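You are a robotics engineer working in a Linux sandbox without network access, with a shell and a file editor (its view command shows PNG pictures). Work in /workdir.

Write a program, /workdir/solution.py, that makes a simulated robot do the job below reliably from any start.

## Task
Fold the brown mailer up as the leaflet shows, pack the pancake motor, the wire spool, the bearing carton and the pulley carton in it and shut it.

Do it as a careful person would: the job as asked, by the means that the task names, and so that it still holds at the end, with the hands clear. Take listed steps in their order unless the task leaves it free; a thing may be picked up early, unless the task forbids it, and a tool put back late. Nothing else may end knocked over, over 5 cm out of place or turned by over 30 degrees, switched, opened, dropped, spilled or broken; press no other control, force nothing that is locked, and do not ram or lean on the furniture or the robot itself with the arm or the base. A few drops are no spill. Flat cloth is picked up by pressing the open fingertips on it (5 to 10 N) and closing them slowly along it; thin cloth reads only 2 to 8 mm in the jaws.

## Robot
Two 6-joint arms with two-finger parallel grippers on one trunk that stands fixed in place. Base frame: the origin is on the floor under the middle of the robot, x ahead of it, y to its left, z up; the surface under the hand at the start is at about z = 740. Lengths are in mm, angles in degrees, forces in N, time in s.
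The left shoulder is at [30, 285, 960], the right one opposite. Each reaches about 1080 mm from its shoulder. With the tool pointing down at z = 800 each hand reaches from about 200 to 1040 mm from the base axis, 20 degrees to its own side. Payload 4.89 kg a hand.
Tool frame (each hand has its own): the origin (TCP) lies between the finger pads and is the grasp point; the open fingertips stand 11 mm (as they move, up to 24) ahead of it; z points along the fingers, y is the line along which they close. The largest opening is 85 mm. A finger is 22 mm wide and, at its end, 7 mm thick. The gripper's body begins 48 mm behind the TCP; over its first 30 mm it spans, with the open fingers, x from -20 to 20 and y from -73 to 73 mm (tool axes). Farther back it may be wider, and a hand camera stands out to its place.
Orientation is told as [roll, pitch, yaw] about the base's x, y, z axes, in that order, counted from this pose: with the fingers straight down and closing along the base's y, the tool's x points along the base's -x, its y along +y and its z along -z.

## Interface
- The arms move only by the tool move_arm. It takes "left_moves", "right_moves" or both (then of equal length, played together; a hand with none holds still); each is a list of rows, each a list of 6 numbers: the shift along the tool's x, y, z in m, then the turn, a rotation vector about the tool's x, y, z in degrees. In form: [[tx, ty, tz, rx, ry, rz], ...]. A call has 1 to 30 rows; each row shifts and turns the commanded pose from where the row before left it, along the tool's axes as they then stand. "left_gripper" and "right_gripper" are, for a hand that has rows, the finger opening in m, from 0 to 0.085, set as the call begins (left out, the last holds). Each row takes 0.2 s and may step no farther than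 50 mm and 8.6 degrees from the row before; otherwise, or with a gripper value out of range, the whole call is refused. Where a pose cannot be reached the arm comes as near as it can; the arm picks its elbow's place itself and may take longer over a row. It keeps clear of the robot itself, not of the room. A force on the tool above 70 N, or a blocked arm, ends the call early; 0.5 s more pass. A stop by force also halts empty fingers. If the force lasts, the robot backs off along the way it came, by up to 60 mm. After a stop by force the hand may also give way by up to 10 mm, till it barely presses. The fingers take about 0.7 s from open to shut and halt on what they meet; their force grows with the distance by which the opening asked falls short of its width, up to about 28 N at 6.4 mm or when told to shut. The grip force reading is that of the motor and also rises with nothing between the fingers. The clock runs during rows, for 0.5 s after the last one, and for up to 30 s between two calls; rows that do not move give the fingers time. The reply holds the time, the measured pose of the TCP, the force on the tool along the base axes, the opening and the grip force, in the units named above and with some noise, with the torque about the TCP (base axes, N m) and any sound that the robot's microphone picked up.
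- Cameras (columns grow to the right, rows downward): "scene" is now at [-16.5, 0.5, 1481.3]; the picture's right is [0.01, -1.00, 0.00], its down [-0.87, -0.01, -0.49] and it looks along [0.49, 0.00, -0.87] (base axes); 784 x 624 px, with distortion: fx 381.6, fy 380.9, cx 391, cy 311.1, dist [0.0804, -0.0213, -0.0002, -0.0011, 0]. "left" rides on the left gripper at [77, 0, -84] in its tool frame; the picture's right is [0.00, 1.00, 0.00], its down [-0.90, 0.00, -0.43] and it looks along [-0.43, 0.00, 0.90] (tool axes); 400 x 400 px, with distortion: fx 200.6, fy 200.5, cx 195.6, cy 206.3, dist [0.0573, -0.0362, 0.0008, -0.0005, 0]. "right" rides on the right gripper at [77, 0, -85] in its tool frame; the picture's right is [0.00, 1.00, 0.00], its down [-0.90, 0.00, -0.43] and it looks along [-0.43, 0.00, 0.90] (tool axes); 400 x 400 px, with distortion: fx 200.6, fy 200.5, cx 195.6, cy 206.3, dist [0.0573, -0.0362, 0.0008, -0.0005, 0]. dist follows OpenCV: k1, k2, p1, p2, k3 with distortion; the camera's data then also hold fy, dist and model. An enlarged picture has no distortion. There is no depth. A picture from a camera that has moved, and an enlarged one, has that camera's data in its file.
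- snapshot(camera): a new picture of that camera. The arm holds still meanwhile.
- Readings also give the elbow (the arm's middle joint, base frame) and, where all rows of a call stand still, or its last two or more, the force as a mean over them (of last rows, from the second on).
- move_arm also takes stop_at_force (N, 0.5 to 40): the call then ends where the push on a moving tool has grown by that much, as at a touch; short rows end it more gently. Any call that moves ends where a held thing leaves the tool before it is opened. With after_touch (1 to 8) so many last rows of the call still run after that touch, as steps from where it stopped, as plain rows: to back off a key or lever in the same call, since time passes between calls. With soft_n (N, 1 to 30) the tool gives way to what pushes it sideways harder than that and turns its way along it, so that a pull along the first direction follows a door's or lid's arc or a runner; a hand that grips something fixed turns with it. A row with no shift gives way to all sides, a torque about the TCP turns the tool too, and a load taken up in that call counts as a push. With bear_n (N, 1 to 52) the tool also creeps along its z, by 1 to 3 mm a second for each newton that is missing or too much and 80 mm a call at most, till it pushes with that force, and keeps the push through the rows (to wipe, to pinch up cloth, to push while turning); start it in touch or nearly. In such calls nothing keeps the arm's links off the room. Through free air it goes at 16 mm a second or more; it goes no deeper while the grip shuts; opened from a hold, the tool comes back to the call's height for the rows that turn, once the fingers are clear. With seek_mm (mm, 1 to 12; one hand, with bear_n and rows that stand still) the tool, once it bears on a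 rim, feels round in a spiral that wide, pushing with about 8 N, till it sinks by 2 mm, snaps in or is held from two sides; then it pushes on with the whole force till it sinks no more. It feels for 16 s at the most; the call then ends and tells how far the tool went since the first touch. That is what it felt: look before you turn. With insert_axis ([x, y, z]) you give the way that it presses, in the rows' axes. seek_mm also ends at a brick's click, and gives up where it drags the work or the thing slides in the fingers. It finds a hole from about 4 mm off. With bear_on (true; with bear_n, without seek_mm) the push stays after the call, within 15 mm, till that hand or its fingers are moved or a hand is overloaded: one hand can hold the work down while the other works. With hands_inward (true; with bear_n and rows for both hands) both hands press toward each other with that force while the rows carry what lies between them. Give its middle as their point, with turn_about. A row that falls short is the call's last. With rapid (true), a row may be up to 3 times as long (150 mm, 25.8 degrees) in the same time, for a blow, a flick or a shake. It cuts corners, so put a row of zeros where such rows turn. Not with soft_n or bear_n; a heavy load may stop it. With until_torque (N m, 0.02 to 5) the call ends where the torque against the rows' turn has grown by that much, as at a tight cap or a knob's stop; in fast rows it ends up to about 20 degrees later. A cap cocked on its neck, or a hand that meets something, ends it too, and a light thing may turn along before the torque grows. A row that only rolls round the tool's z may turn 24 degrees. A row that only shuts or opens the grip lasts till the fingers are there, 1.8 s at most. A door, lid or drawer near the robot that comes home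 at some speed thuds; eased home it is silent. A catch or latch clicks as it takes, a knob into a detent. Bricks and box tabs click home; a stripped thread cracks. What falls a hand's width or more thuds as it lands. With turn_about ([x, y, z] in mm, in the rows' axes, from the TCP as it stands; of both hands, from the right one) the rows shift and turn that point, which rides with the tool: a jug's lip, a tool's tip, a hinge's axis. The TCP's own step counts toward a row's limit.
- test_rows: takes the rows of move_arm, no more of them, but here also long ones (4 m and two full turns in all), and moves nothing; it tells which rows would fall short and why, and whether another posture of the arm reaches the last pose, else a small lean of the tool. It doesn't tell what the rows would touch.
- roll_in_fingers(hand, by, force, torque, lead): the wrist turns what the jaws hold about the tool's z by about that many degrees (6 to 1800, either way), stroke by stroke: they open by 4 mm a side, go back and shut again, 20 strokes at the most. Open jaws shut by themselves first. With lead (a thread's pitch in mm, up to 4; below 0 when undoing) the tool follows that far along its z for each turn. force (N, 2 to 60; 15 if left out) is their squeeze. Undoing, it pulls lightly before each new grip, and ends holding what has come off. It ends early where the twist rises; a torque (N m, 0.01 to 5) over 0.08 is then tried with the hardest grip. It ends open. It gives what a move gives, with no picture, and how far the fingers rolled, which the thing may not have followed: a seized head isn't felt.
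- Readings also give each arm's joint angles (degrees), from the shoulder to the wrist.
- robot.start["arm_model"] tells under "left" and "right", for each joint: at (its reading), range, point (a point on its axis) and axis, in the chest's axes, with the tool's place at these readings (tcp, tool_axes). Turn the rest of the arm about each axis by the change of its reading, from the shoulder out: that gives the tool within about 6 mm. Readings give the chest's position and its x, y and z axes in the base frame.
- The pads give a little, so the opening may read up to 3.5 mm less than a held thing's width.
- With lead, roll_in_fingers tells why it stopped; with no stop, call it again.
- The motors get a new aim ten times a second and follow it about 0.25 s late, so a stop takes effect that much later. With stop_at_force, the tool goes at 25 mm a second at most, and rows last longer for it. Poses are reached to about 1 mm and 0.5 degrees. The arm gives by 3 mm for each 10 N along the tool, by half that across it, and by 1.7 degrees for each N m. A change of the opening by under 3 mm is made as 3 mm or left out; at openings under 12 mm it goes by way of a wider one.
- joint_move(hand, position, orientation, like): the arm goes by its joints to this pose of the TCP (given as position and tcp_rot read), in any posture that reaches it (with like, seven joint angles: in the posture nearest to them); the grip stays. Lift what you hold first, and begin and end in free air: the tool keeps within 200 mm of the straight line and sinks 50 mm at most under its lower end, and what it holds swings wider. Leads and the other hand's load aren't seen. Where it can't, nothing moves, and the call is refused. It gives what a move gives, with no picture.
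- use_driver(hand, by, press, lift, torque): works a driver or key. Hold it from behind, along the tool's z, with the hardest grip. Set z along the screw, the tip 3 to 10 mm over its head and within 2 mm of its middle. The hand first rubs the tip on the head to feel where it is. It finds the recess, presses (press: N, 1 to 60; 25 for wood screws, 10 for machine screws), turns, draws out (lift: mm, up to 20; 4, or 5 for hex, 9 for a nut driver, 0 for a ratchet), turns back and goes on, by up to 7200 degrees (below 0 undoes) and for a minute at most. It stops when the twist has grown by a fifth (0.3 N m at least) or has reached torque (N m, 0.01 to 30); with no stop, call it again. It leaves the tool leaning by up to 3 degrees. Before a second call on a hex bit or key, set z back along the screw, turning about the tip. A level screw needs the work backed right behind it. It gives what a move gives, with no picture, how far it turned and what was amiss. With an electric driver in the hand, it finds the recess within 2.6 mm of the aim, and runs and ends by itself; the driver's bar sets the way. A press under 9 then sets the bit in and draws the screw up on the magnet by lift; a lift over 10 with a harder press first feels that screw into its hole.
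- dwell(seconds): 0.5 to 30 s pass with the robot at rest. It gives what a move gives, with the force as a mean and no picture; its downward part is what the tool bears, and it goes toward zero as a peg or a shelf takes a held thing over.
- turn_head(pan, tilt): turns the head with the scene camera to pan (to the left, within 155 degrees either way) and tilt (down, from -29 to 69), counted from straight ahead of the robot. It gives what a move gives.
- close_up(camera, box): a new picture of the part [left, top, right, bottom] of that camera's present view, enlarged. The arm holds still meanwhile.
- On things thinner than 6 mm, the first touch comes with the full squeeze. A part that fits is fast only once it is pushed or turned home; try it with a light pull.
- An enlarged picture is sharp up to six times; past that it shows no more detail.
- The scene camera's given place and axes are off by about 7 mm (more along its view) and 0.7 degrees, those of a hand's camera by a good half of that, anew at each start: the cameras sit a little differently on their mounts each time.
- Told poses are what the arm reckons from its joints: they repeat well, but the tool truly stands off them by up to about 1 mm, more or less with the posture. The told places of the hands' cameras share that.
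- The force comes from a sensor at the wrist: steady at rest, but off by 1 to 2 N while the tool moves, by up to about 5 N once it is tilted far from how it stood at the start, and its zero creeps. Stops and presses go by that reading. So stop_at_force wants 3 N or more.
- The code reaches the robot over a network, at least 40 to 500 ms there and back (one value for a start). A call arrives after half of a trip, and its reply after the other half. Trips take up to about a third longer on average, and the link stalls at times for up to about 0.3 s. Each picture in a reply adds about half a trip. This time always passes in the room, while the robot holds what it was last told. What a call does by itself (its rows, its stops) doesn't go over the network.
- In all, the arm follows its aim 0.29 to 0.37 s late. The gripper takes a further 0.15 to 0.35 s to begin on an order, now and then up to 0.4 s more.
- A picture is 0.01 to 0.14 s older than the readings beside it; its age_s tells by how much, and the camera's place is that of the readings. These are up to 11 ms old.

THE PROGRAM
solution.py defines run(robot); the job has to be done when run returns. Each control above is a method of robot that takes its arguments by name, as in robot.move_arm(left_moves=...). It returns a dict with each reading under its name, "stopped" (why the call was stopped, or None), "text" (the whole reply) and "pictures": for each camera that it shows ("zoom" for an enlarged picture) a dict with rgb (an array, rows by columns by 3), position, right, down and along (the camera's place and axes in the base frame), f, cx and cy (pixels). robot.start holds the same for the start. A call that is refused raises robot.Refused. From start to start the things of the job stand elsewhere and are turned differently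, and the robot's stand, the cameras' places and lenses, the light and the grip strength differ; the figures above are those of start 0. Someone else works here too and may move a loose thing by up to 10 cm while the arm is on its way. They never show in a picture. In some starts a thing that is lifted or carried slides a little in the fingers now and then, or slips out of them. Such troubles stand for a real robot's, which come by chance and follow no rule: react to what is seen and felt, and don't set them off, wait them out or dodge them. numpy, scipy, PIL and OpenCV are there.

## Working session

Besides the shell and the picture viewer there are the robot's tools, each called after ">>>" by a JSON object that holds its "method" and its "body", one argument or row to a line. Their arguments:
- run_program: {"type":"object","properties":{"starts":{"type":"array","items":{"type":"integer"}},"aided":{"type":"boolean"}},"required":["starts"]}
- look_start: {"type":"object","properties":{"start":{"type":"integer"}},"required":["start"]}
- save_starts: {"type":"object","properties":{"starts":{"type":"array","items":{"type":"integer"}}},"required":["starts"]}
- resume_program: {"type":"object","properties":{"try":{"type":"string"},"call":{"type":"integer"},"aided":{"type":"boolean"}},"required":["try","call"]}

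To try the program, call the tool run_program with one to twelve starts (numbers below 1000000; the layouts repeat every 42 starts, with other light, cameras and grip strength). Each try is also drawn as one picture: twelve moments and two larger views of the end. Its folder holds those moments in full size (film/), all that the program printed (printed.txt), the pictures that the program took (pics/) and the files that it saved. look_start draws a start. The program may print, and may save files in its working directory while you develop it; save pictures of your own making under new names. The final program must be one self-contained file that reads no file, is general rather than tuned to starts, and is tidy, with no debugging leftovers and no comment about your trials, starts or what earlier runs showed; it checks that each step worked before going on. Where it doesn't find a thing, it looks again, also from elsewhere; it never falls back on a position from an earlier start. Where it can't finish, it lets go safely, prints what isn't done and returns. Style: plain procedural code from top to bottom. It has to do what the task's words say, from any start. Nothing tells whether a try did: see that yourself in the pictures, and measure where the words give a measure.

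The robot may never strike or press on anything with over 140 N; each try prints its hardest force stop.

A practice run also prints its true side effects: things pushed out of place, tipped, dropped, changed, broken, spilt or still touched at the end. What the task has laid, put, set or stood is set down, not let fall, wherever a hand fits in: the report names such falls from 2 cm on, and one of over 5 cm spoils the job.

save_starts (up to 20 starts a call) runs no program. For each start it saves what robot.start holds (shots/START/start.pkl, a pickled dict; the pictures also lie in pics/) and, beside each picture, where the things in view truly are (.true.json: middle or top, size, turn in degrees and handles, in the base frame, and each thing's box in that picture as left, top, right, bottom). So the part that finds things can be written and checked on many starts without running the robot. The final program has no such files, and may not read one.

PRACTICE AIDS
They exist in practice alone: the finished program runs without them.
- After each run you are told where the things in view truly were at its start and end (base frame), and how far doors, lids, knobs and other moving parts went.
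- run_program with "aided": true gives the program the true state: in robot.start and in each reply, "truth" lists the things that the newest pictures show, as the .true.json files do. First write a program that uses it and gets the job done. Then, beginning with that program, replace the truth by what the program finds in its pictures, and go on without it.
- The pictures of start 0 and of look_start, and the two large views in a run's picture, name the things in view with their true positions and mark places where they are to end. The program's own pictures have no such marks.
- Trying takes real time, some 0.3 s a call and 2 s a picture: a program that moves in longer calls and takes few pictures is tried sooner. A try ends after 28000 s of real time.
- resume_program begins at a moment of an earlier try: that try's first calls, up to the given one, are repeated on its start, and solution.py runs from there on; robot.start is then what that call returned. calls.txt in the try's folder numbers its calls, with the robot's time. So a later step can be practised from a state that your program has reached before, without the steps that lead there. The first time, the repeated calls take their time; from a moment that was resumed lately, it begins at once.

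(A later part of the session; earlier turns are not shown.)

View /workdir/tmp/s.png

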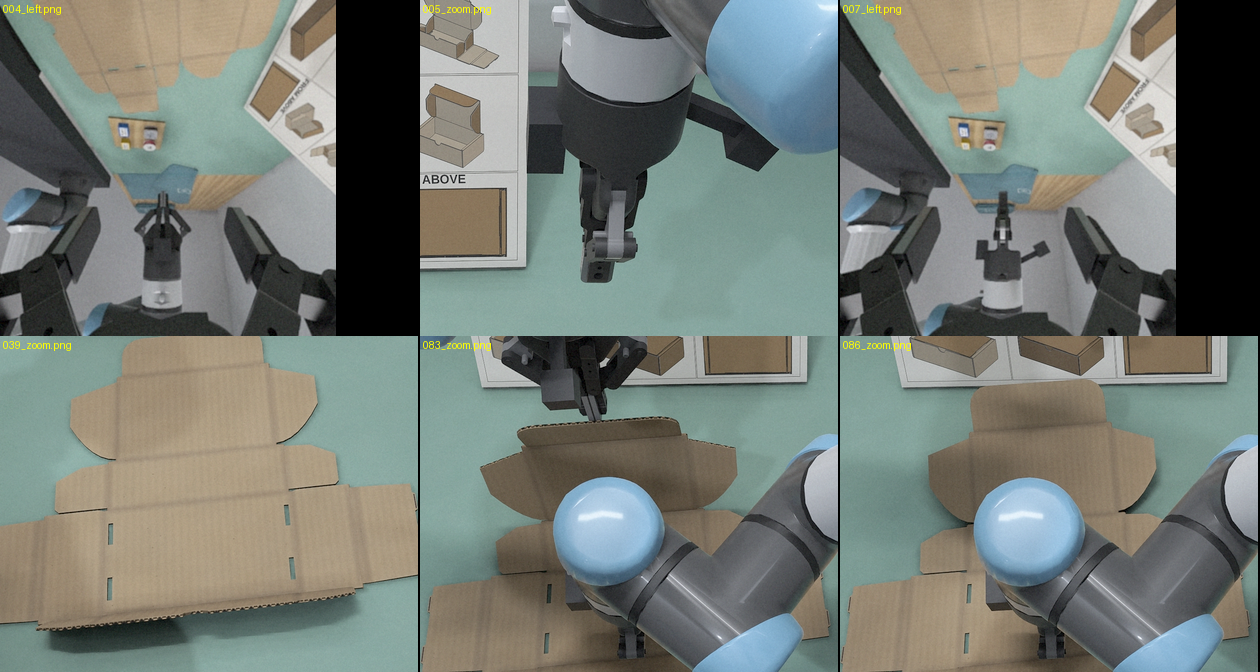

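```bash
cd /workdir && ls && cat lib.py && cat f1.py && cat mk.py
```

```text
e1.py
e2.py
e3.py
e4.py
e5.py
f1.py
lib.py
mk.py
mk.sh
mock.py
pics
runs
sheet.py
shots
solution.py
start0
tmp
import numpy as np
from scipy.spatial.transform import Rotation as Rot
np.set_printoptions(suppress=True, precision=1, linewidth=200)
HANDS = ('left', 'right')
S = {}


def vec(*x):
    return np.array(x, float)


def rz(deg):
    return Rot.from_euler('z', deg, degrees=True).as_matrix()


def cs(deg):
    return vec(np.cos(np.radians(deg)), np.sin(np.radians(deg)))


def attitude(p):
    """Tool axes of a pose (x, y, z, heading of the camera side, lean to x, lean to y)."""
    return Rot.from_rotvec([-p[5], p[4], 0], degrees=True).as_matrix() @ rz(p[3]) @ np.diag([1., -1., -1.])


def measured(hand, near=None):
    r = S['reply']
    R = Rot.from_euler('xyz', r[hand + '_tcp_rot'], degrees=True).as_matrix() @ np.diag([-1., 1., -1.])
    up = -R[:, 2]
    lean = up[:2] / max(np.hypot(*up[:2]), 1e-9) * np.degrees(np.arccos(np.clip(up[2], -1, 1)))
    x = Rot.from_rotvec([lean[1], -lean[0], 0], degrees=True).apply(R[:, 0])
    near = S['cmd'][hand][3] if near is None else near
    heading = near + (np.degrees(np.arctan2(x[1], x[0])) - near + 180) % 360 - 180
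    return vec(*r[hand + '_position'], heading, *lean)


def init(robot):
    S.update(robot=robot, reply=robot.start, frame=vec(0, 0, 740, -90))
    S['cmd'] = {h: measured(h, -180) for h in HANDS}
    S['open'] = {h: float(robot.start[h + '_opening']) for h in HANDS}


def tip(opening):
    """How far the fingertips stand ahead of the TCP."""
    return np.sqrt(57.5 ** 2 - (opening / 2 - 5.7) ** 2) - 33.2


def world(p):
    return S['frame'][:3] + np.asarray(p, float) @ rz(S['frame'][3]).T


def local(p):
    return (np.asarray(p, float) - S['frame'][:3]) @ rz(S['frame'][3])


def at(point, cam, lean=(0, 0), off=(0, 0, 24)):
    """Pose that puts the tool point `off` at a point of the mailer frame."""
    yaw = S['frame'][3]
    pose = vec(0, 0, 0, cam + yaw, *(cs(lean[0] + yaw) * lean[1]))
    pose[:3] = world(point) - attitude(pose) @ vec(*off)
    return pose


def where(hand, off=(0, 0, 24)):
    p = measured(hand)
    return local(p[:3] + attitude(p) @ vec(*off))


def force(hand):
    return vec(*S['reply'][hand + '_contact_force']) @ rz(S['frame'][3])


def shifted(hand, d):
    return S['cmd'][hand] + vec(*(rz(S['frame'][3]) @ vec(*d)), 0, 0, 0)


def row(a, b):
    Ra = attitude(a)
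    return [*map(float, Ra.T @ (b[:3] - a[:3]) / 1000), *map(float, Rot.from_matrix(Ra.T @ attitude(b)).as_rotvec(degrees=True))]


def go(paths, grip=None, step=45., wait=0, **options):
    grip = grip or {}
    paths = {h: np.atleast_2d(paths.get(h, S['cmd'][h])) for h in HANDS if h in paths or h in grip}
    poses = {h: [S['cmd'][h]] for h in paths}
    for i in range(max(map(len, paths.values()))):
        legs = {h: (poses[h][-1], p[min(i, len(p) - 1)]) for h, p in paths.items()}
        n = max(max(np.linalg.norm((b - a)[:3]) / step, np.linalg.norm((b - a)[3:]) / 8.2) for a, b in legs.values())
        n = max(1, int(np.ceil(n - 1e-6)))
        for h, (a, b) in legs.items():
            poses[h] += [a + (b - a) * k / n for k in range(1, n + 1)]
    for h in poses:
        poses[h] += poses[h][-1:] * wait
    for h, opening in grip.items():
        options[h + '_gripper'] = opening / 1000
        S['open'][h] = opening
    for i in range(0, len(poses[h]) - 1, 30):
        part = {h: p[i:i + 31] for h, p in poses.items()}
        r = S['reply'] = S['robot'].move_arm(**{h + '_moves': [row(a, b) for a, b in zip(p, p[1:])] for h, p in part.items()}, **options)
        extra = [l for l in r['text'].split('\n') if not l.startswith(('left_', 'right_', 'time_s', 'chest', 'head', 'left joints', 'right joints'))]
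        extra = [e for e in extra if not e.startswith('stops so far')]
        if extra: print('   !!', r['time_s'], [e[:130] for e in extra])
        if r['stopped']:
            S['cmd'] = {h: measured(h) for h in HANDS}
            return False
        S['cmd'].update({h: p[-1] for h, p in part.items()})
    return True


def project(c, P):
    P = np.asarray(P, float) - c['position']
    x, y = P @ c['right'] / (P @ c['along']), P @ c['down'] / (P @ c['along'])
    if 'dist' in c:
        k1, k2, p1, p2, k3 = c['dist']; r2 = x * x + y * y; g = 1 + k1 * r2 + k2 * r2 ** 2 + k3 * r2 ** 3
        x, y = x * g + 2 * p1 * x * y + p2 * (r2 + 2 * x * x), y * g + p1 * (r2 + 2 * y * y) + 2 * p2 * x * y
    return np.stack([x * c['f'] + c['cx'], y * c.get('fy', c['f']) + c['cy']], -1)

# ---- dev helpers
import pickle
def rep(tag='', hands=HANDS):
    r = S['reply']; s = f"{tag} t={r['time_s']:.0f}"
    for h in hands:
        e = np.linalg.norm((measured(h) - S['cmd'][h])[:3])
        s += f" |{h[0]} {where(h, (0, 0, tip(r[h + '_opening'])))} e{e:.1f} F{force(h)} o{r[h + '_opening']:.0f}"
    print(s)
def angles(r):
    d = {''.join(w[0] for w in t['name'].replace('brown mailer ', '').split()).upper(): t['now'] for t in r.get('truth', []) if 'now' in t}
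    m = [t for t in r.get('truth', []) if t['name'] == 'brown mailer']
    s = f"M{local(m[0]['centre'])} {m[0]['yaw']:.0f}/{m[0]['tilt']} " if m else ''
    return s + ' '.join(f'{k}={v:.0f}' for k, v in sorted(d.items()) if abs(v) > 1.5)
def see(tag='', c=(0, 30, 30), half=200):
    if 'scene' not in S:
        S['scene'] = {k: v for k, v in (S['robot'].start['pictures'].get('scene') or S['robot'].snapshot(camera='scene')['pictures']['scene']).items() if k != 'rgb'}
    cam = S['scene']; P = world(c)
    q = project(cam, P); k = half * cam['f'] / ((P - cam['position']) @ cam['along'])
    r = S['robot'].close_up(camera='scene', box=[int(q[0] - k), int(q[1] - .8 * k), int(q[0] + k), int(q[1] + .8 * k)])
    print('SEE', tag, angles(r)); return r
def snap(h, tag=''):
    r = S['robot'].snapshot(camera=h); print('SNAP', h[0], tag, angles(r)); return r
def truthframe(r):
    T = {t['name']: t for t in r['truth']}
    if 'brown mailer' not in T: print('no mailer truth'); return
    m = T['brown mailer']; S['frame'] = vec(m['centre'][0], m['centre'][1], 740, m['yaw'])
def mark(name):
    st = {k: v for k, v in S.items() if k not in ('robot', 'reply')}
    pickle.dump((S['reply']['time_s'], st), open(f'mark_{name}.pkl', 'wb'))
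def steps(robot, seq):
    init(robot)
    names = [n for n, f in seq]; i = 0
    if RESUME:
        S.update(pickle.loads(RESUME[1])[1]); i = names.index(RESUME[0])
    for n, f in seq[i:]:
        go({'left': S['cmd']['left']}); mark(n); print('==', n)
        f()
MOCK=False
L,R='left','right'
def hold(hand,point,cam,lean,newton=40,above=100):
    Rm=rz(-S['frame'][3])@attitude(at((0,0,0),cam,lean))
    low=min(([x,y,24] for x in(-11,11) for y in(-6.5,6.5)),key=lambda o:(Rm@o)[2])
    p=vec(*point,3-(Rm@(vec(*low)-(0,0,24)))[2])
    go({hand:at(p+(0,0,above),cam,lean)},{hand:0})
    go({hand:at(p+(0,0,6),cam,lean)})
    c,s=cs(lean[1])
    go({hand:at(p-vec(*(cs(lean[0])*s*c*.13),.3*c*c+.17*s*s)*newton,cam,lean)},step=5); rep('hold',[hand])
def park(*hands):
    go({h:shifted(h,(0,0,max(0,150-where(h)[2]))) for h in hands})
    go({h:at(*{L:((-230,0,230),-180),R:((260,0,230),0)}[h]) for h in hands})
def arc(hinge,out,a,r,t=0,side=0):
    """point at radius r, angle a over the table, t behind the card's middle"""
    c,s=cs(a); o=cs(out)
    return vec(*(vec(*hinge)+o*(r*c+t*s)+cs(out+90)*side),1.5+r*s-t*c)
def lift(hand,hinge,out,length,cam,top=50,pre=3.5,opening=60,want=12):
    lean=(out,4.5); off=(0,opening/2*np.sign(cs(cam-90)@cs(out)),tip(opening))
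    P=lambda a,r,t=2:at(arc(hinge,out,a,r,t),cam,lean,off)
    go({hand:P(0,length+8,-70)},{hand:opening})
    go({hand:P(0,length+8,-5)}); zero=force(hand)
    go({hand:[P(0,length+3,2.3),P(0,length-pre,2.)]},step=3)
    r=length-pre; a=0; log=[]
    while True:
        f=force(hand)-zero; N=f[:2]@cs(out)*cs(a)[0]+f[2]*cs(a)[1]; T=f[:2]@cs(out)*cs(a)[1]-f[2]*cs(a)[0]
        log.append(f'{a}:r{r:.1f} N{N:.1f} T{T:.1f}')
        if a>=top or (a and N<2): break
        r+=np.clip((N-want)/3.5,-2,2); a+=10
        go({hand:[P(a-5,r),P(a,r)]},step=5)
    print(' lift',' | '.join(log))
    go({hand:[P(a,length+8),P(a,length+8)+vec(*(cs(out+S['frame'][3])*25),20,0,0,0)]})
def swing(hand,hinge,out,length,cam,a0,a1,lean=None):
    lean=lean or (out,0); off=(0,-6.5*np.sign(cs(cam-90)@cs(out)),24)
    def P(a):
        p=arc(hinge,out,a,length,1.5)-(0,0,min(12,length*cs(a)[1]-4)) if a<=90 else arc(hinge,out,a,length-12,1.5)
        return at(p,cam,lean,off)
    d=vec(*(cs(out+S['frame'][3])*14),0,0,0,0)
    go({hand:P(a0)+d+(0,0,50,0,0,0)},{hand:0}); go({hand:P(a0)+d})
    go({hand:[P(a) for a in np.linspace(a0,a1,int((a1-a0)/10)+2)]},step=12); rep(a1,[hand]); snap(hand)
    go({hand:[P(a1-15),P(a1-30),P(a1-45)]}); snap(hand,'rel')
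def s_photo():
    truthframe(S['robot'].start)
    go({R:vec(450,-80,1000,-90,0,0),L:vec(450,200,1090,90-360,0,40)},{R:0})
    S['robot'].snapshot(camera='left'); see('',local((450,-80,1060)),130)
    go({R:vec(450,-80,1000,0,0,0)}); S['robot'].snapshot(camera='left')
    park(L,R)
def s_front():
    truthframe(S['robot'].start)
    hold(L,(-15,12),-180,(90,25))
    lift(R,(30,-56.5),-90,58,0); snap(R)
    swing(R,(35,-56.5),-90,58,0,18,118)
    park(L,R)
def pinch(hand,u,cam,lean=(0,0)):
    go({hand:at((u,-56.5,100),cam,lean)},{hand:30})
    go({hand:at((u,-56.5,30),cam,lean)})
    go({},{hand:0},wait=4); rep('pinch',[hand])
def s_carry():
    truthframe(see('front'))
    pinch(R,32,0)
    go({R:shifted(R,(0,0,3))})
    S['frame']=vec(328,205,740,-90)
    go({R:[at((32,-56.5,33),0),at((32,-56.5,30),0)]},step=15)
    go({},{R:30},wait=2); park(R)
    truthframe(see('carried')); print(S['frame'])
def s_tuck():
    hold(R,(30,150),0,(-75,27))
    lift(L,(-5,224),90,52,-180); snap(L)
    go({R:shifted(R,(0,0,110))})
def s_lid():
    hold(R,(10,-5),0,(-70,15))
    cam=-90; lean=(90,0); off=(11,0,24)
    go({L:at((0,290,50),cam,lean,off)},{L:0},wait=2)
    go({L:at((0,280,8),cam,lean,off)})
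    for seg in ([(272,9),(269,22),(262,45)],[(245,80),(220,115),(190,145)],[(150,173),(110,188)]):
        go({L:[at((0,v,w),cam,lean,off) for v,w in seg]},step=20); rep('',[L]); see(seg[-1],(0,80,80),220)
    go({L:[at((0,200,235),cam,lean,off)]},step=30); see('rel',(0,80,80),220)
def run(robot):
    steps(robot,[('photo',s_photo),('front',s_front),('carry',s_carry),('tuck',s_tuck),('lid',s_lid),('end',lambda:0)])
#!/usr/bin/env python3
"""mk.py file.py [run mark] : builds solution.py; with run+mark prints the resume call"""
import sys,glob,pickle,re
src=open('/workdir/lib.py').read()+'\n'+''.join(open('/workdir/'+f).read()+'\n' for f in sys.argv[1].split(','))
res='RESUME = None\n'
if len(sys.argv)>2:
    d=glob.glob(f'/workdir/runs/{int(sys.argv[2]):03d}_*')[0]
    b=open(f'{d}/mark_{sys.argv[3]}.pkl','rb').read();t=pickle.loads(b)[0]
    L=[l.split() for l in open(d+'/calls.txt') if l[0].isdigit()]
    c=min((l for l in L if l[3]=='move_arm'),key=lambda l:abs(float(l[1])-t))
    print('resume',d.split('/')[-1],'call',c[0],'t',t,c[1])
    res=f'RESUME = ({sys.argv[3]!r}, {b!r})\n'
open('/workdir/solution.py','w').write(res+src)
```

```bash
cd /workdir && cat mock.py && cat sheet.py && ls runs && ls shots/0 shots/0/pics; nproc; free -g
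```

```text
"""Kinematic stand-in: checks joint limits, reach and arm-arm clearance of solution.py"""
import numpy as np,pickle,sys,json,os
from scipy.spatial.transform import Rotation as Rot
IDX=[0,1,3,4,5,6]
class Arm:
    def __init__(s,m):
        s.q0=np.array(m['at'])[IDX];s.rng=np.array(m['range'])[IDX];s.P=np.array(m['point'])[IDX]+[0,0,960];s.A=np.array(m['axis'])[IDX];s.A/=np.linalg.norm(s.A,axis=1)[:,None]
        s.t=np.array(m['tcp'])+[0,0,960];s.R=Rot.from_matrix(np.array(m['tool_axes']).T).as_matrix();s.q=s.q0.copy()
    def fk(s,q):
        R=np.eye(3);t=np.zeros(3);P=[];A=[]
        for i in range(6):
            P.append(R@s.P[i]+t);A.append(R@s.A[i])
            Q=Rot.from_rotvec(s.A[i]*np.radians(q[i]-s.q0[i])).as_matrix();t=t+R@(s.P[i]-Q@s.P[i]);R=R@Q
        return R@s.t+t,R@s.R,np.array(P),np.array(A)
    def ik(s,p,R):
        for k in range(25):
            t,Q,P,A=s.fk(s.q);e=np.r_[p-t,200*Rot.from_matrix(R@Q.T).as_rotvec()]
            if np.linalg.norm(e)<.2:break
            J=np.r_[np.cross(A,t-P).T,200*A.T];s.q=s.q+np.degrees(J.T@np.linalg.solve(J@J.T+25*np.eye(6),e))
        return np.linalg.norm(e)
    def spheres(s,o):
        t,R,P,A=s.fk(s.q);out=[]
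        def cap(a,b,r,n):
            for k in np.linspace(0,1,max(2,int(np.linalg.norm(b-a)/r*1.5))):out.append((*(a+(b-a)*k),r,n))
        cap(P[1],P[2]+A[1]*((P[1]-P[2])@A[1]),60,0);cap(P[2],P[3],48,1)
        d=(P[4]-P[3])/np.linalg.norm(P[4]-P[3]);cap(P[3]-d*20,P[4],45,2)
        w=P[5]-R[:,2]*100;d=(w-P[4])/100;cap(P[4]-d*20,w,45,3);cap(w-R[:,2]*20,t-R[:,2]*100,42,4)
        cap(t+R@[77,-5,-95],t+R@[77,5,-95],28,5)
        tp=np.sqrt(57.5**2-(o/2-5.7)**2)-33.2
        for g in(-1,1):
            for x in(-5,5):cap(t+R@[x,g*(o/2+5),tp-6],t+R@[x,g*(o/2+7),tp-40],7,6)
            cap(t+R@[0,g*(o/2+20),tp-50],t+R@[0,g*(50+o/8),-64-o/10+o/3.5],15,6);cap(t+R@[0,g*(o/2+7),tp-48],t+R@[0,g*15,-80],19,6)
        return np.array(out)
NAMES=['upper','fore','w1','w2','body','cam','finger']
class Robot:
    class Refused(Exception):pass
    def __init__(s,n=0):
        s.start=pickle.load(open(f'/workdir/shots/{n}/start.pkl','rb'));s.start['truth']=json.load(open(f'/workdir/shots/{n}/pics/000_scene.true.json'))['things']
        s.arm={h:Arm(s.start['arm_model'][h]) for h in('left','right')};s.cmd={h:a.fk(a.q)[:2] for h,a in s.arm.items()};s.o={'left':85,'right':85};s.t=0;s.n=0;s.check=None
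    def reply(s):
        r={'stopped':None,'text':'time_s','time_s':s.t,'pictures':s.start['pictures'],'truth':[]}
        for h,a in s.arm.items():
            p,R=s.cmd[h];r[h+'_position']=list(p);r[h+'_tcp_rot']=list(Rot.from_matrix(R@np.diag([-1,1,-1])).as_euler('xyz',degrees=True));r[h+'_contact_force']=[0,0,0];r[h+'_torque']=[0,0,0];r[h+'_opening']=s.o[h];r[h+'_grasp_force']=0
            r[h+'_joint angles']=list(np.insert(a.q,2,0))
        return r
    def move_arm(s,**k):
        s.n+=1;bad={};n=len(k.get('left_moves') or k['right_moves'])
        for h in s.arm:
            if h+'_gripper' in k:s.o[h]=k[h+'_gripper']*1000
        near=(1e9,)
        for i in range(n):
            for h,a in s.arm.items():
                if h+'_moves' not in k:continue
                w=np.array(k[h+'_moves'][i]);p,R=s.cmd[h]
                assert np.linalg.norm(w[:3])<=.05 and np.linalg.norm(w[3:])<=8.6,w
                s.cmd[h]=p+R@w[:3]*1000,R@Rot.from_rotvec(w[3:],degrees=True).as_matrix()
                q=a.q.copy();e=a.ik(*s.cmd[h])
                if e>1:bad[h+' reach']=round(e)
                if np.abs(a.q-q).max()>25:bad[h+' fast']=round(np.abs(a.q-q).max())
                for j in range(6):
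                    if not a.rng[j,0]+4<a.q[j]<a.rng[j,1]-4:bad[f'{h} j{j}']=round(a.q[j])
                if not 15<abs(a.q[4])<165:bad[h+' wrist singular']=round(a.q[4])
            L,Q=(s.arm[h].spheres(s.o[h]) for h in('left','right'))
            D=np.linalg.norm(L[:,None,:3]-Q[None,:,:3],axis=2)-L[:,None,3]-Q[None,:,3];a,b=np.unravel_index(D.argmin(),D.shape)
            near=min(near,(round(D.min()),NAMES[int(L[a,4])],NAMES[int(Q[b,4])],i))
            for h,Z in(('left',L),('right',Q)):
                z=Z[Z[:,4]<6];m=(z[:,2]-z[:,3]-740).min()
                if m<10:bad[h+' table']=round(m)
                z=Z[Z[:,4]>0];m=(np.hypot(z[:,0],z[:,1])-z[:,3]-45).min()
                if m<15:bad[h+' trunk']=round(m)
                a=Z[Z[:,4]==0];b=Z[Z[:,4]>=3];m=(np.linalg.norm(a[:,None,:3]-b[None,:,:3],axis=2)-a[:,None,3]-b[None,:,3]).min()
                if m<15:bad[h+' self']=round(m)
                z=Z[(Z[:,2]-Z[:,3]<1005)&(Z[:,1]>-60)&(Z[:,1]<420)]
                if len(z):
                    m=((650+(np.minimum(z[:,2],1005)-740)*.45-z[:,0])*.91-z[:,3]).min()
                    if m<10:bad[h+' leaflet']=round(m)
        if near[0]<20:bad['arms']=near
        s.t+=n*.2+.8
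        if bad:print('   MOCK call',s.n,'t',round(s.t),bad)
        return s.reply()
    def dwell(s,seconds):s.t+=seconds;return s.reply()
    def snapshot(s,**k):return s.reply()
    close_up=snapshot
if __name__=='__main__':
    src=open('/workdir/solution.py').read();os.chdir('/workdir/tmp');g={};exec(src,g);g['RESUME']=None
    for n in('rep','see','snap'):g[n]=lambda *a,**k:{'truth':[]}
    g['MOCK']=True
    r=Robot(int(sys.argv[1]) if len(sys.argv)>1 else 0);g['run'](r);print('total time',round(r.t),'calls',r.n)
import sys,glob,os
from PIL import Image,ImageDraw
# usage: sheet.py run [first last] -> tmp/s.png
run=sys.argv[1]
d=sorted(glob.glob(f'/workdir/runs/{int(run):03d}_*'))[0] if run.isdigit() else run
fs=[f for f in sorted(glob.glob(d+'/pics/*.png')) if not os.path.basename(f).startswith('000')]
if len(sys.argv)>2: fs=eval('fs['+sys.argv[2]+']') if ':' in sys.argv[2] else [fs[int(i)] for i in sys.argv[2].split(',')]
cols=int(sys.argv[3]) if len(sys.argv)>3 else 3
w=1260//cols if len(fs)>1 else 784;h=int(w*.8)
cols=min(cols,len(fs))
W=Image.new('RGB',(w*cols,h*((len(fs)+cols-1)//cols)))
for i,f in enumerate(fs):
    im=Image.open(f).convert('RGB');k=min(w/im.width,h/im.height);im=im.resize((int(im.width*k),int(im.height*k)),Image.LANCZOS).point(lambda v:min(255,int(255*(v/255)**.75)))
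    ImageDraw.Draw(im).text((3,3),os.path.basename(f),fill=(255,255,0));W.paste(im,((i%cols)*w,(i//cols)*h))
W.save('/workdir/tmp/s.png');print(len(fs))
002_start0
003_start0
004_start0
005_start0
006_start0
007_start0
008_start0
009_start0
010_start0
shots/0:
pics
start.pkl

shots/0/pics:
000_left.json
000_left.png
000_left.true.json
000_right.json
000_right.png
000_right.true.json
000_scene.json
000_scene.png
000_scene.true.json
2
               total        used        free      shared  buff/cache   available
Mem:               3           0           3           0           0           3
Swap:              0           0           0
```

View /workdir/start0/pics/000_scene.png

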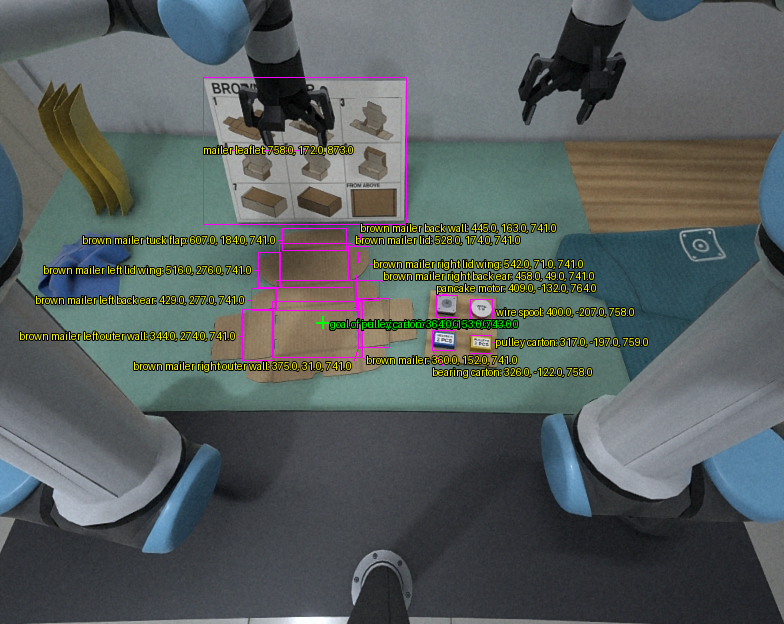

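```bash
cd /workdir && cat runs/010_start0/printed.txt && cat shots/0/pics/000_scene.true.json | python3 -c "
import json,sys
d=json.load(sys.stdin)
for t in d['things']: print(t)
print({k:v for k,v in d.items() if k!='things'})" | cut -c1-420; ls runs/010_start0 runs/010_start0/pics runs/010_start0/film
```

```text
== photo
SEE  M[0. 0. 1.] -83/0 
== front
hold t=19 |l [-14.2  11.5   3.1] e8.6 F[-2.3 -3.2 26.9] o0
 lift 0:r54.5 N6.2 T-2.4 | 10:r52.9 N9.3 T3.2 | 20:r52.1 N9.0 T6.2 | 30:r51.2 N9.2 T6.1 | 40:r50.4 N9.7 T6.8 | 50:r49.7 N11.1 T6.7
SNAP r  M[0.1 1.  1. ] -82/0 FW=17
118 t=38 |r [ 34.2 -43.2  43.9] e1.4 F[-0.2 -2.9  1.4] o0
SNAP r  M[0.1 1.  1. ] -82/0 FW=116
SNAP r rel M[0.1 1.  1. ] -82/0 FW=77
== carry
SEE front M[0.2 2.  2. ] -82/0 
pinch t=51 |r [ 31.3 -55.4  30.8] e1.6 F[ 0.7 -0.1  0.5] o0
SEE carried M[48. 10.  2.] -84/0 
[338. 157. 740. -84.]
== tuck
hold t=66 |r [ 29.5 152.2   4.6] e8.4 F[ 4.2 -5.9 15.7] o0
 lift 0:r48.5 N9.3 T-0.4 | 10:r47.7 N9.5 T3.6 | 20:r47.0 N8.6 T5.1 | 30:r46.0 N8.9 T4.5 | 40:r45.1 N9.2 T5.9 | 50:r44.3 N9.4 T5.2
SNAP l  M[ 1.  -0.1  2. ] -84/0 TF=18
== lid
hold t=86 |r [ 9.8 -3.6  3.6] e9.7 F[ 6.9 -5.5 20.7] o0
 t=92 |l [  0.4 274.2  45.1] e1.1 F[-0.   4.5  0.2] o0
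SEE (262, 45) M[ 1.  -0.1  1. ] -84/0 BW=3 FW=45 L=5 TF=33
 t=95 |l [  0.6 201.  144.4] e0.9 F[ 0.   2.  -0.4] o0
SEE (190, 145) M[ 1.  -0.1  1. ] -84/0 BW=15 FW=45 L=35 TF=34
 t=97 |l [  0.1 121.  187.8] e0.3 F[ 0.4  1.6 -0.5] o0
SEE (110, 188) M[ 1.  -0.1  1. ] -84/0 BW=36 FW=45 L=43 TF=30
SEE rel M[ 1.  -0.1  1. ] -84/0 BW=9 FW=45
== end
{'name': 'brown mailer', 'centre': [360.0, 152.0, 741.0], 'size': [186.0, 113.0, 3.0], 'yaw': -83.0, 'tilt': 0, 'foot_top_z': [740.0, 743.0], 'box': [272, 301, 362, 357]}
{'name': 'pancake motor', 'centre': [409.0, -132.0, 764.0], 'size': [42.0, 42.0, 30.0], 'yaw': -97.0, 'tilt': 0, 'foot_top_z': [749.0, 779.0], 'box': [436, 295, 457, 317]}
{'name': 'brown mailer inside', 'top': [364.0, 153.0, 743.0], 'size': [142.0, 86.0], 'yaw': -83.0}
{'name': 'wire spool', 'centre': [400.0, -207.0, 758.0], 'size': [44.0, 44.0, 18.0], 'yaw': -97.0, 'tilt': 0, 'foot_top_z': [749.0, 767.0], 'box': [470, 299, 492, 320]}
{'name': 'bearing carton', 'centre': [326.0, -122.0, 758.0], 'size': [46.0, 30.0, 18.0], 'yaw': -97.0, 'tilt': 0, 'foot_top_z': [749.0, 767.0], 'box': [432, 330, 455, 350]}
{'name': 'pulley carton', 'centre': [317.0, -197.0, 759.0], 'size': [42.0, 28.0, 20.0], 'yaw': -97.0, 'tilt': 0, 'foot_top_z': [749.0, 769.0], 'box': [469, 335, 491, 353]}
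{'name': 'mailer leaflet', 'centre': [758.0, 172.0, 873.0], 'size': [420.0, 193.0, 265.0], 'yaw': -88.0, 'tilt': 0, 'foot_top_z': [740.0, 1005.0], 'box': [203, 77, 406, 224]}
{'name': 'brown mailer tuck flap', 'centre': [607.0, 184.0, 741.0], 'handles': [[625.0, 186.0, 741.0]], 'moves': 'turns', 'axis': [0.13, -0.99, 0.0], 'pivot': [582.0, 181.0, 741.0], 'now': -0.0, 'shut_open': [90.0, 0.0], 'box': [282, 228, 346, 250]}
{'name': 'brown mailer lid', 'centre': [528.0, 174.0, 741.0], 'moves': 'turns', 'axis': [0.13, -0.99, 0.0], 'pivot': [473.0, 167.0, 741.0], 'now': -0.0, 'shut_open': [90.0, 0.0], 'box': [279, 243, 351, 287]}
{'name': 'brown mailer right lid wing', 'centre': [542.0, 71.0, 741.0], 'handles': [[556.0, 53.0, 741.0]], 'moves': 'turns', 'axis': [-0.99, -0.13, 0.0], 'pivot': [537.0, 92.0, 741.0], 'now': 0.0, 'shut_open': [90.0, 0.0], 'box': [348, 246, 369, 280]}
{'name': 'brown mailer left lid wing', 'centre': [516.0, 276.0, 741.0], 'handles': [[525.0, 297.0, 741.0]], 'moves': 'turns', 'axis': [0.99, 0.13, 0.0], 'pivot': [516.0, 255.0, 741.0], 'now': 0.0, 'shut_open': [90.0, 0.0], 'box': [258, 252, 280, 287]}
{'name': 'brown mailer back wall', 'centre': [445.0, 163.0, 741.0], 'moves': 'turns', 'axis': [0.13, -0.99, 0.0], 'pivot': [416.0, 159.0, 741.0], 'now': -0.0, 'shut_open': [90.0, 0.0], 'box': [275, 280, 356, 310]}
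{'name': 'brown mailer right back ear', 'centre': [458.0, 49.0, 741.0], 'handles': [[456.0, 29.0, 741.0]], 'moves': 'turns', 'axis': [-0.99, -0.13, 0.0], 'pivot': [457.0, 74.0, 741.0], 'now': 0.0, 'shut_open': [90.0, 0.0], 'box': [355, 280, 379, 300]}
{'name': 'brown mailer left back ear', 'centre': [429.0, 277.0, 741.0], 'handles': [[422.0, 296.0, 741.0]], 'moves': 'turns', 'axis': [0.99, 0.13, 0.0], 'pivot': [434.0, 252.0, 741.0], 'now': 0.0, 'shut_open': [90.0, 0.0], 'box': [251, 288, 276, 310]}
{'name': 'brown mailer right outer wall', 'centre': [375.0, 31.0, 741.0], 'moves': 'turns', 'axis': [-0.99, -0.13, 0.0], 'pivot': [371.0, 60.0, 741.0], 'now': -0.0, 'shut_open': [90.0, 0.0], 'box': [358, 298, 389, 347]}
{'name': 'brown mailer left outer wall', 'centre': [344.0, 274.0, 741.0], 'moves': 'turns', 'axis': [0.99, 0.13, 0.0], 'pivot': [348.0, 245.0, 741.0], 'now': -0.0, 'shut_open': [90.0, 0.0], 'box': [242, 309, 273, 360]}
{'time_s': 0.0}
runs/010_start0:
calls.txt
film
film.png
mark_carry.pkl
mark_end.pkl
mark_front.pkl
mark_lid.pkl
mark_photo.pkl
mark_tuck.pkl
pics
printed.txt
solution.py

runs/010_start0/film:
00_0s.png
01_13s.png
02_19s.png
03_31s.png
04_38s.png
05_51s.png
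06_57s.png
07_68s.png
08_74s.png
09_86s.png
10_92s.png
11_100s.png

runs/010_start0/pics:
000_left.json
000_left.png
000_right.json
000_right.png
000_scene.json
000_scene.png
004_left.json
004_left.png
005_zoom.json
005_zoom.png
007_left.json
007_left.png
027_right.json
027_right.png
032_right.json
032_right.png
034_right.json
034_right.png
039_zoom.json
039_zoom.png
050_zoom.json
050_zoom.png
067_left.json
067_left.png
079_zoom.json
079_zoom.png
081_zoom.json
081_zoom.png
083_zoom.json
083_zoom.png
086_zoom.json
086_zoom.png
```

```bash
cd /workdir && ls runs/002_start0/pics | head -40; ls tmp | head -50; python3 sheet.py 10 2: 4
```

```text
000_left.json
000_left.png
000_right.json
000_right.png
000_scene.json
000_scene.png
002_zoom.json
002_zoom.png
003_zoom.json
003_zoom.png
004_zoom.json
004_zoom.png
005_zoom.json
005_zoom.png
006_zoom.json
006_zoom.png
007_zoom.json
007_zoom.png
008_zoom.json
008_zoom.png
009_zoom.json
009_zoom.png
010_zoom.json
010_zoom.png
011_zoom.json
011_zoom.png
012_zoom.json
012_zoom.png
013_zoom.json
013_zoom.png
leaf.png
m0.png
m12.png
m18.png
m6.png
mark_carry.pkl
mark_drag.pkl
mark_end.pkl
mark_front.pkl
mark_lid.pkl
mark_photo.pkl
mark_tuck.pkl
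rect.png
s.png
11
```

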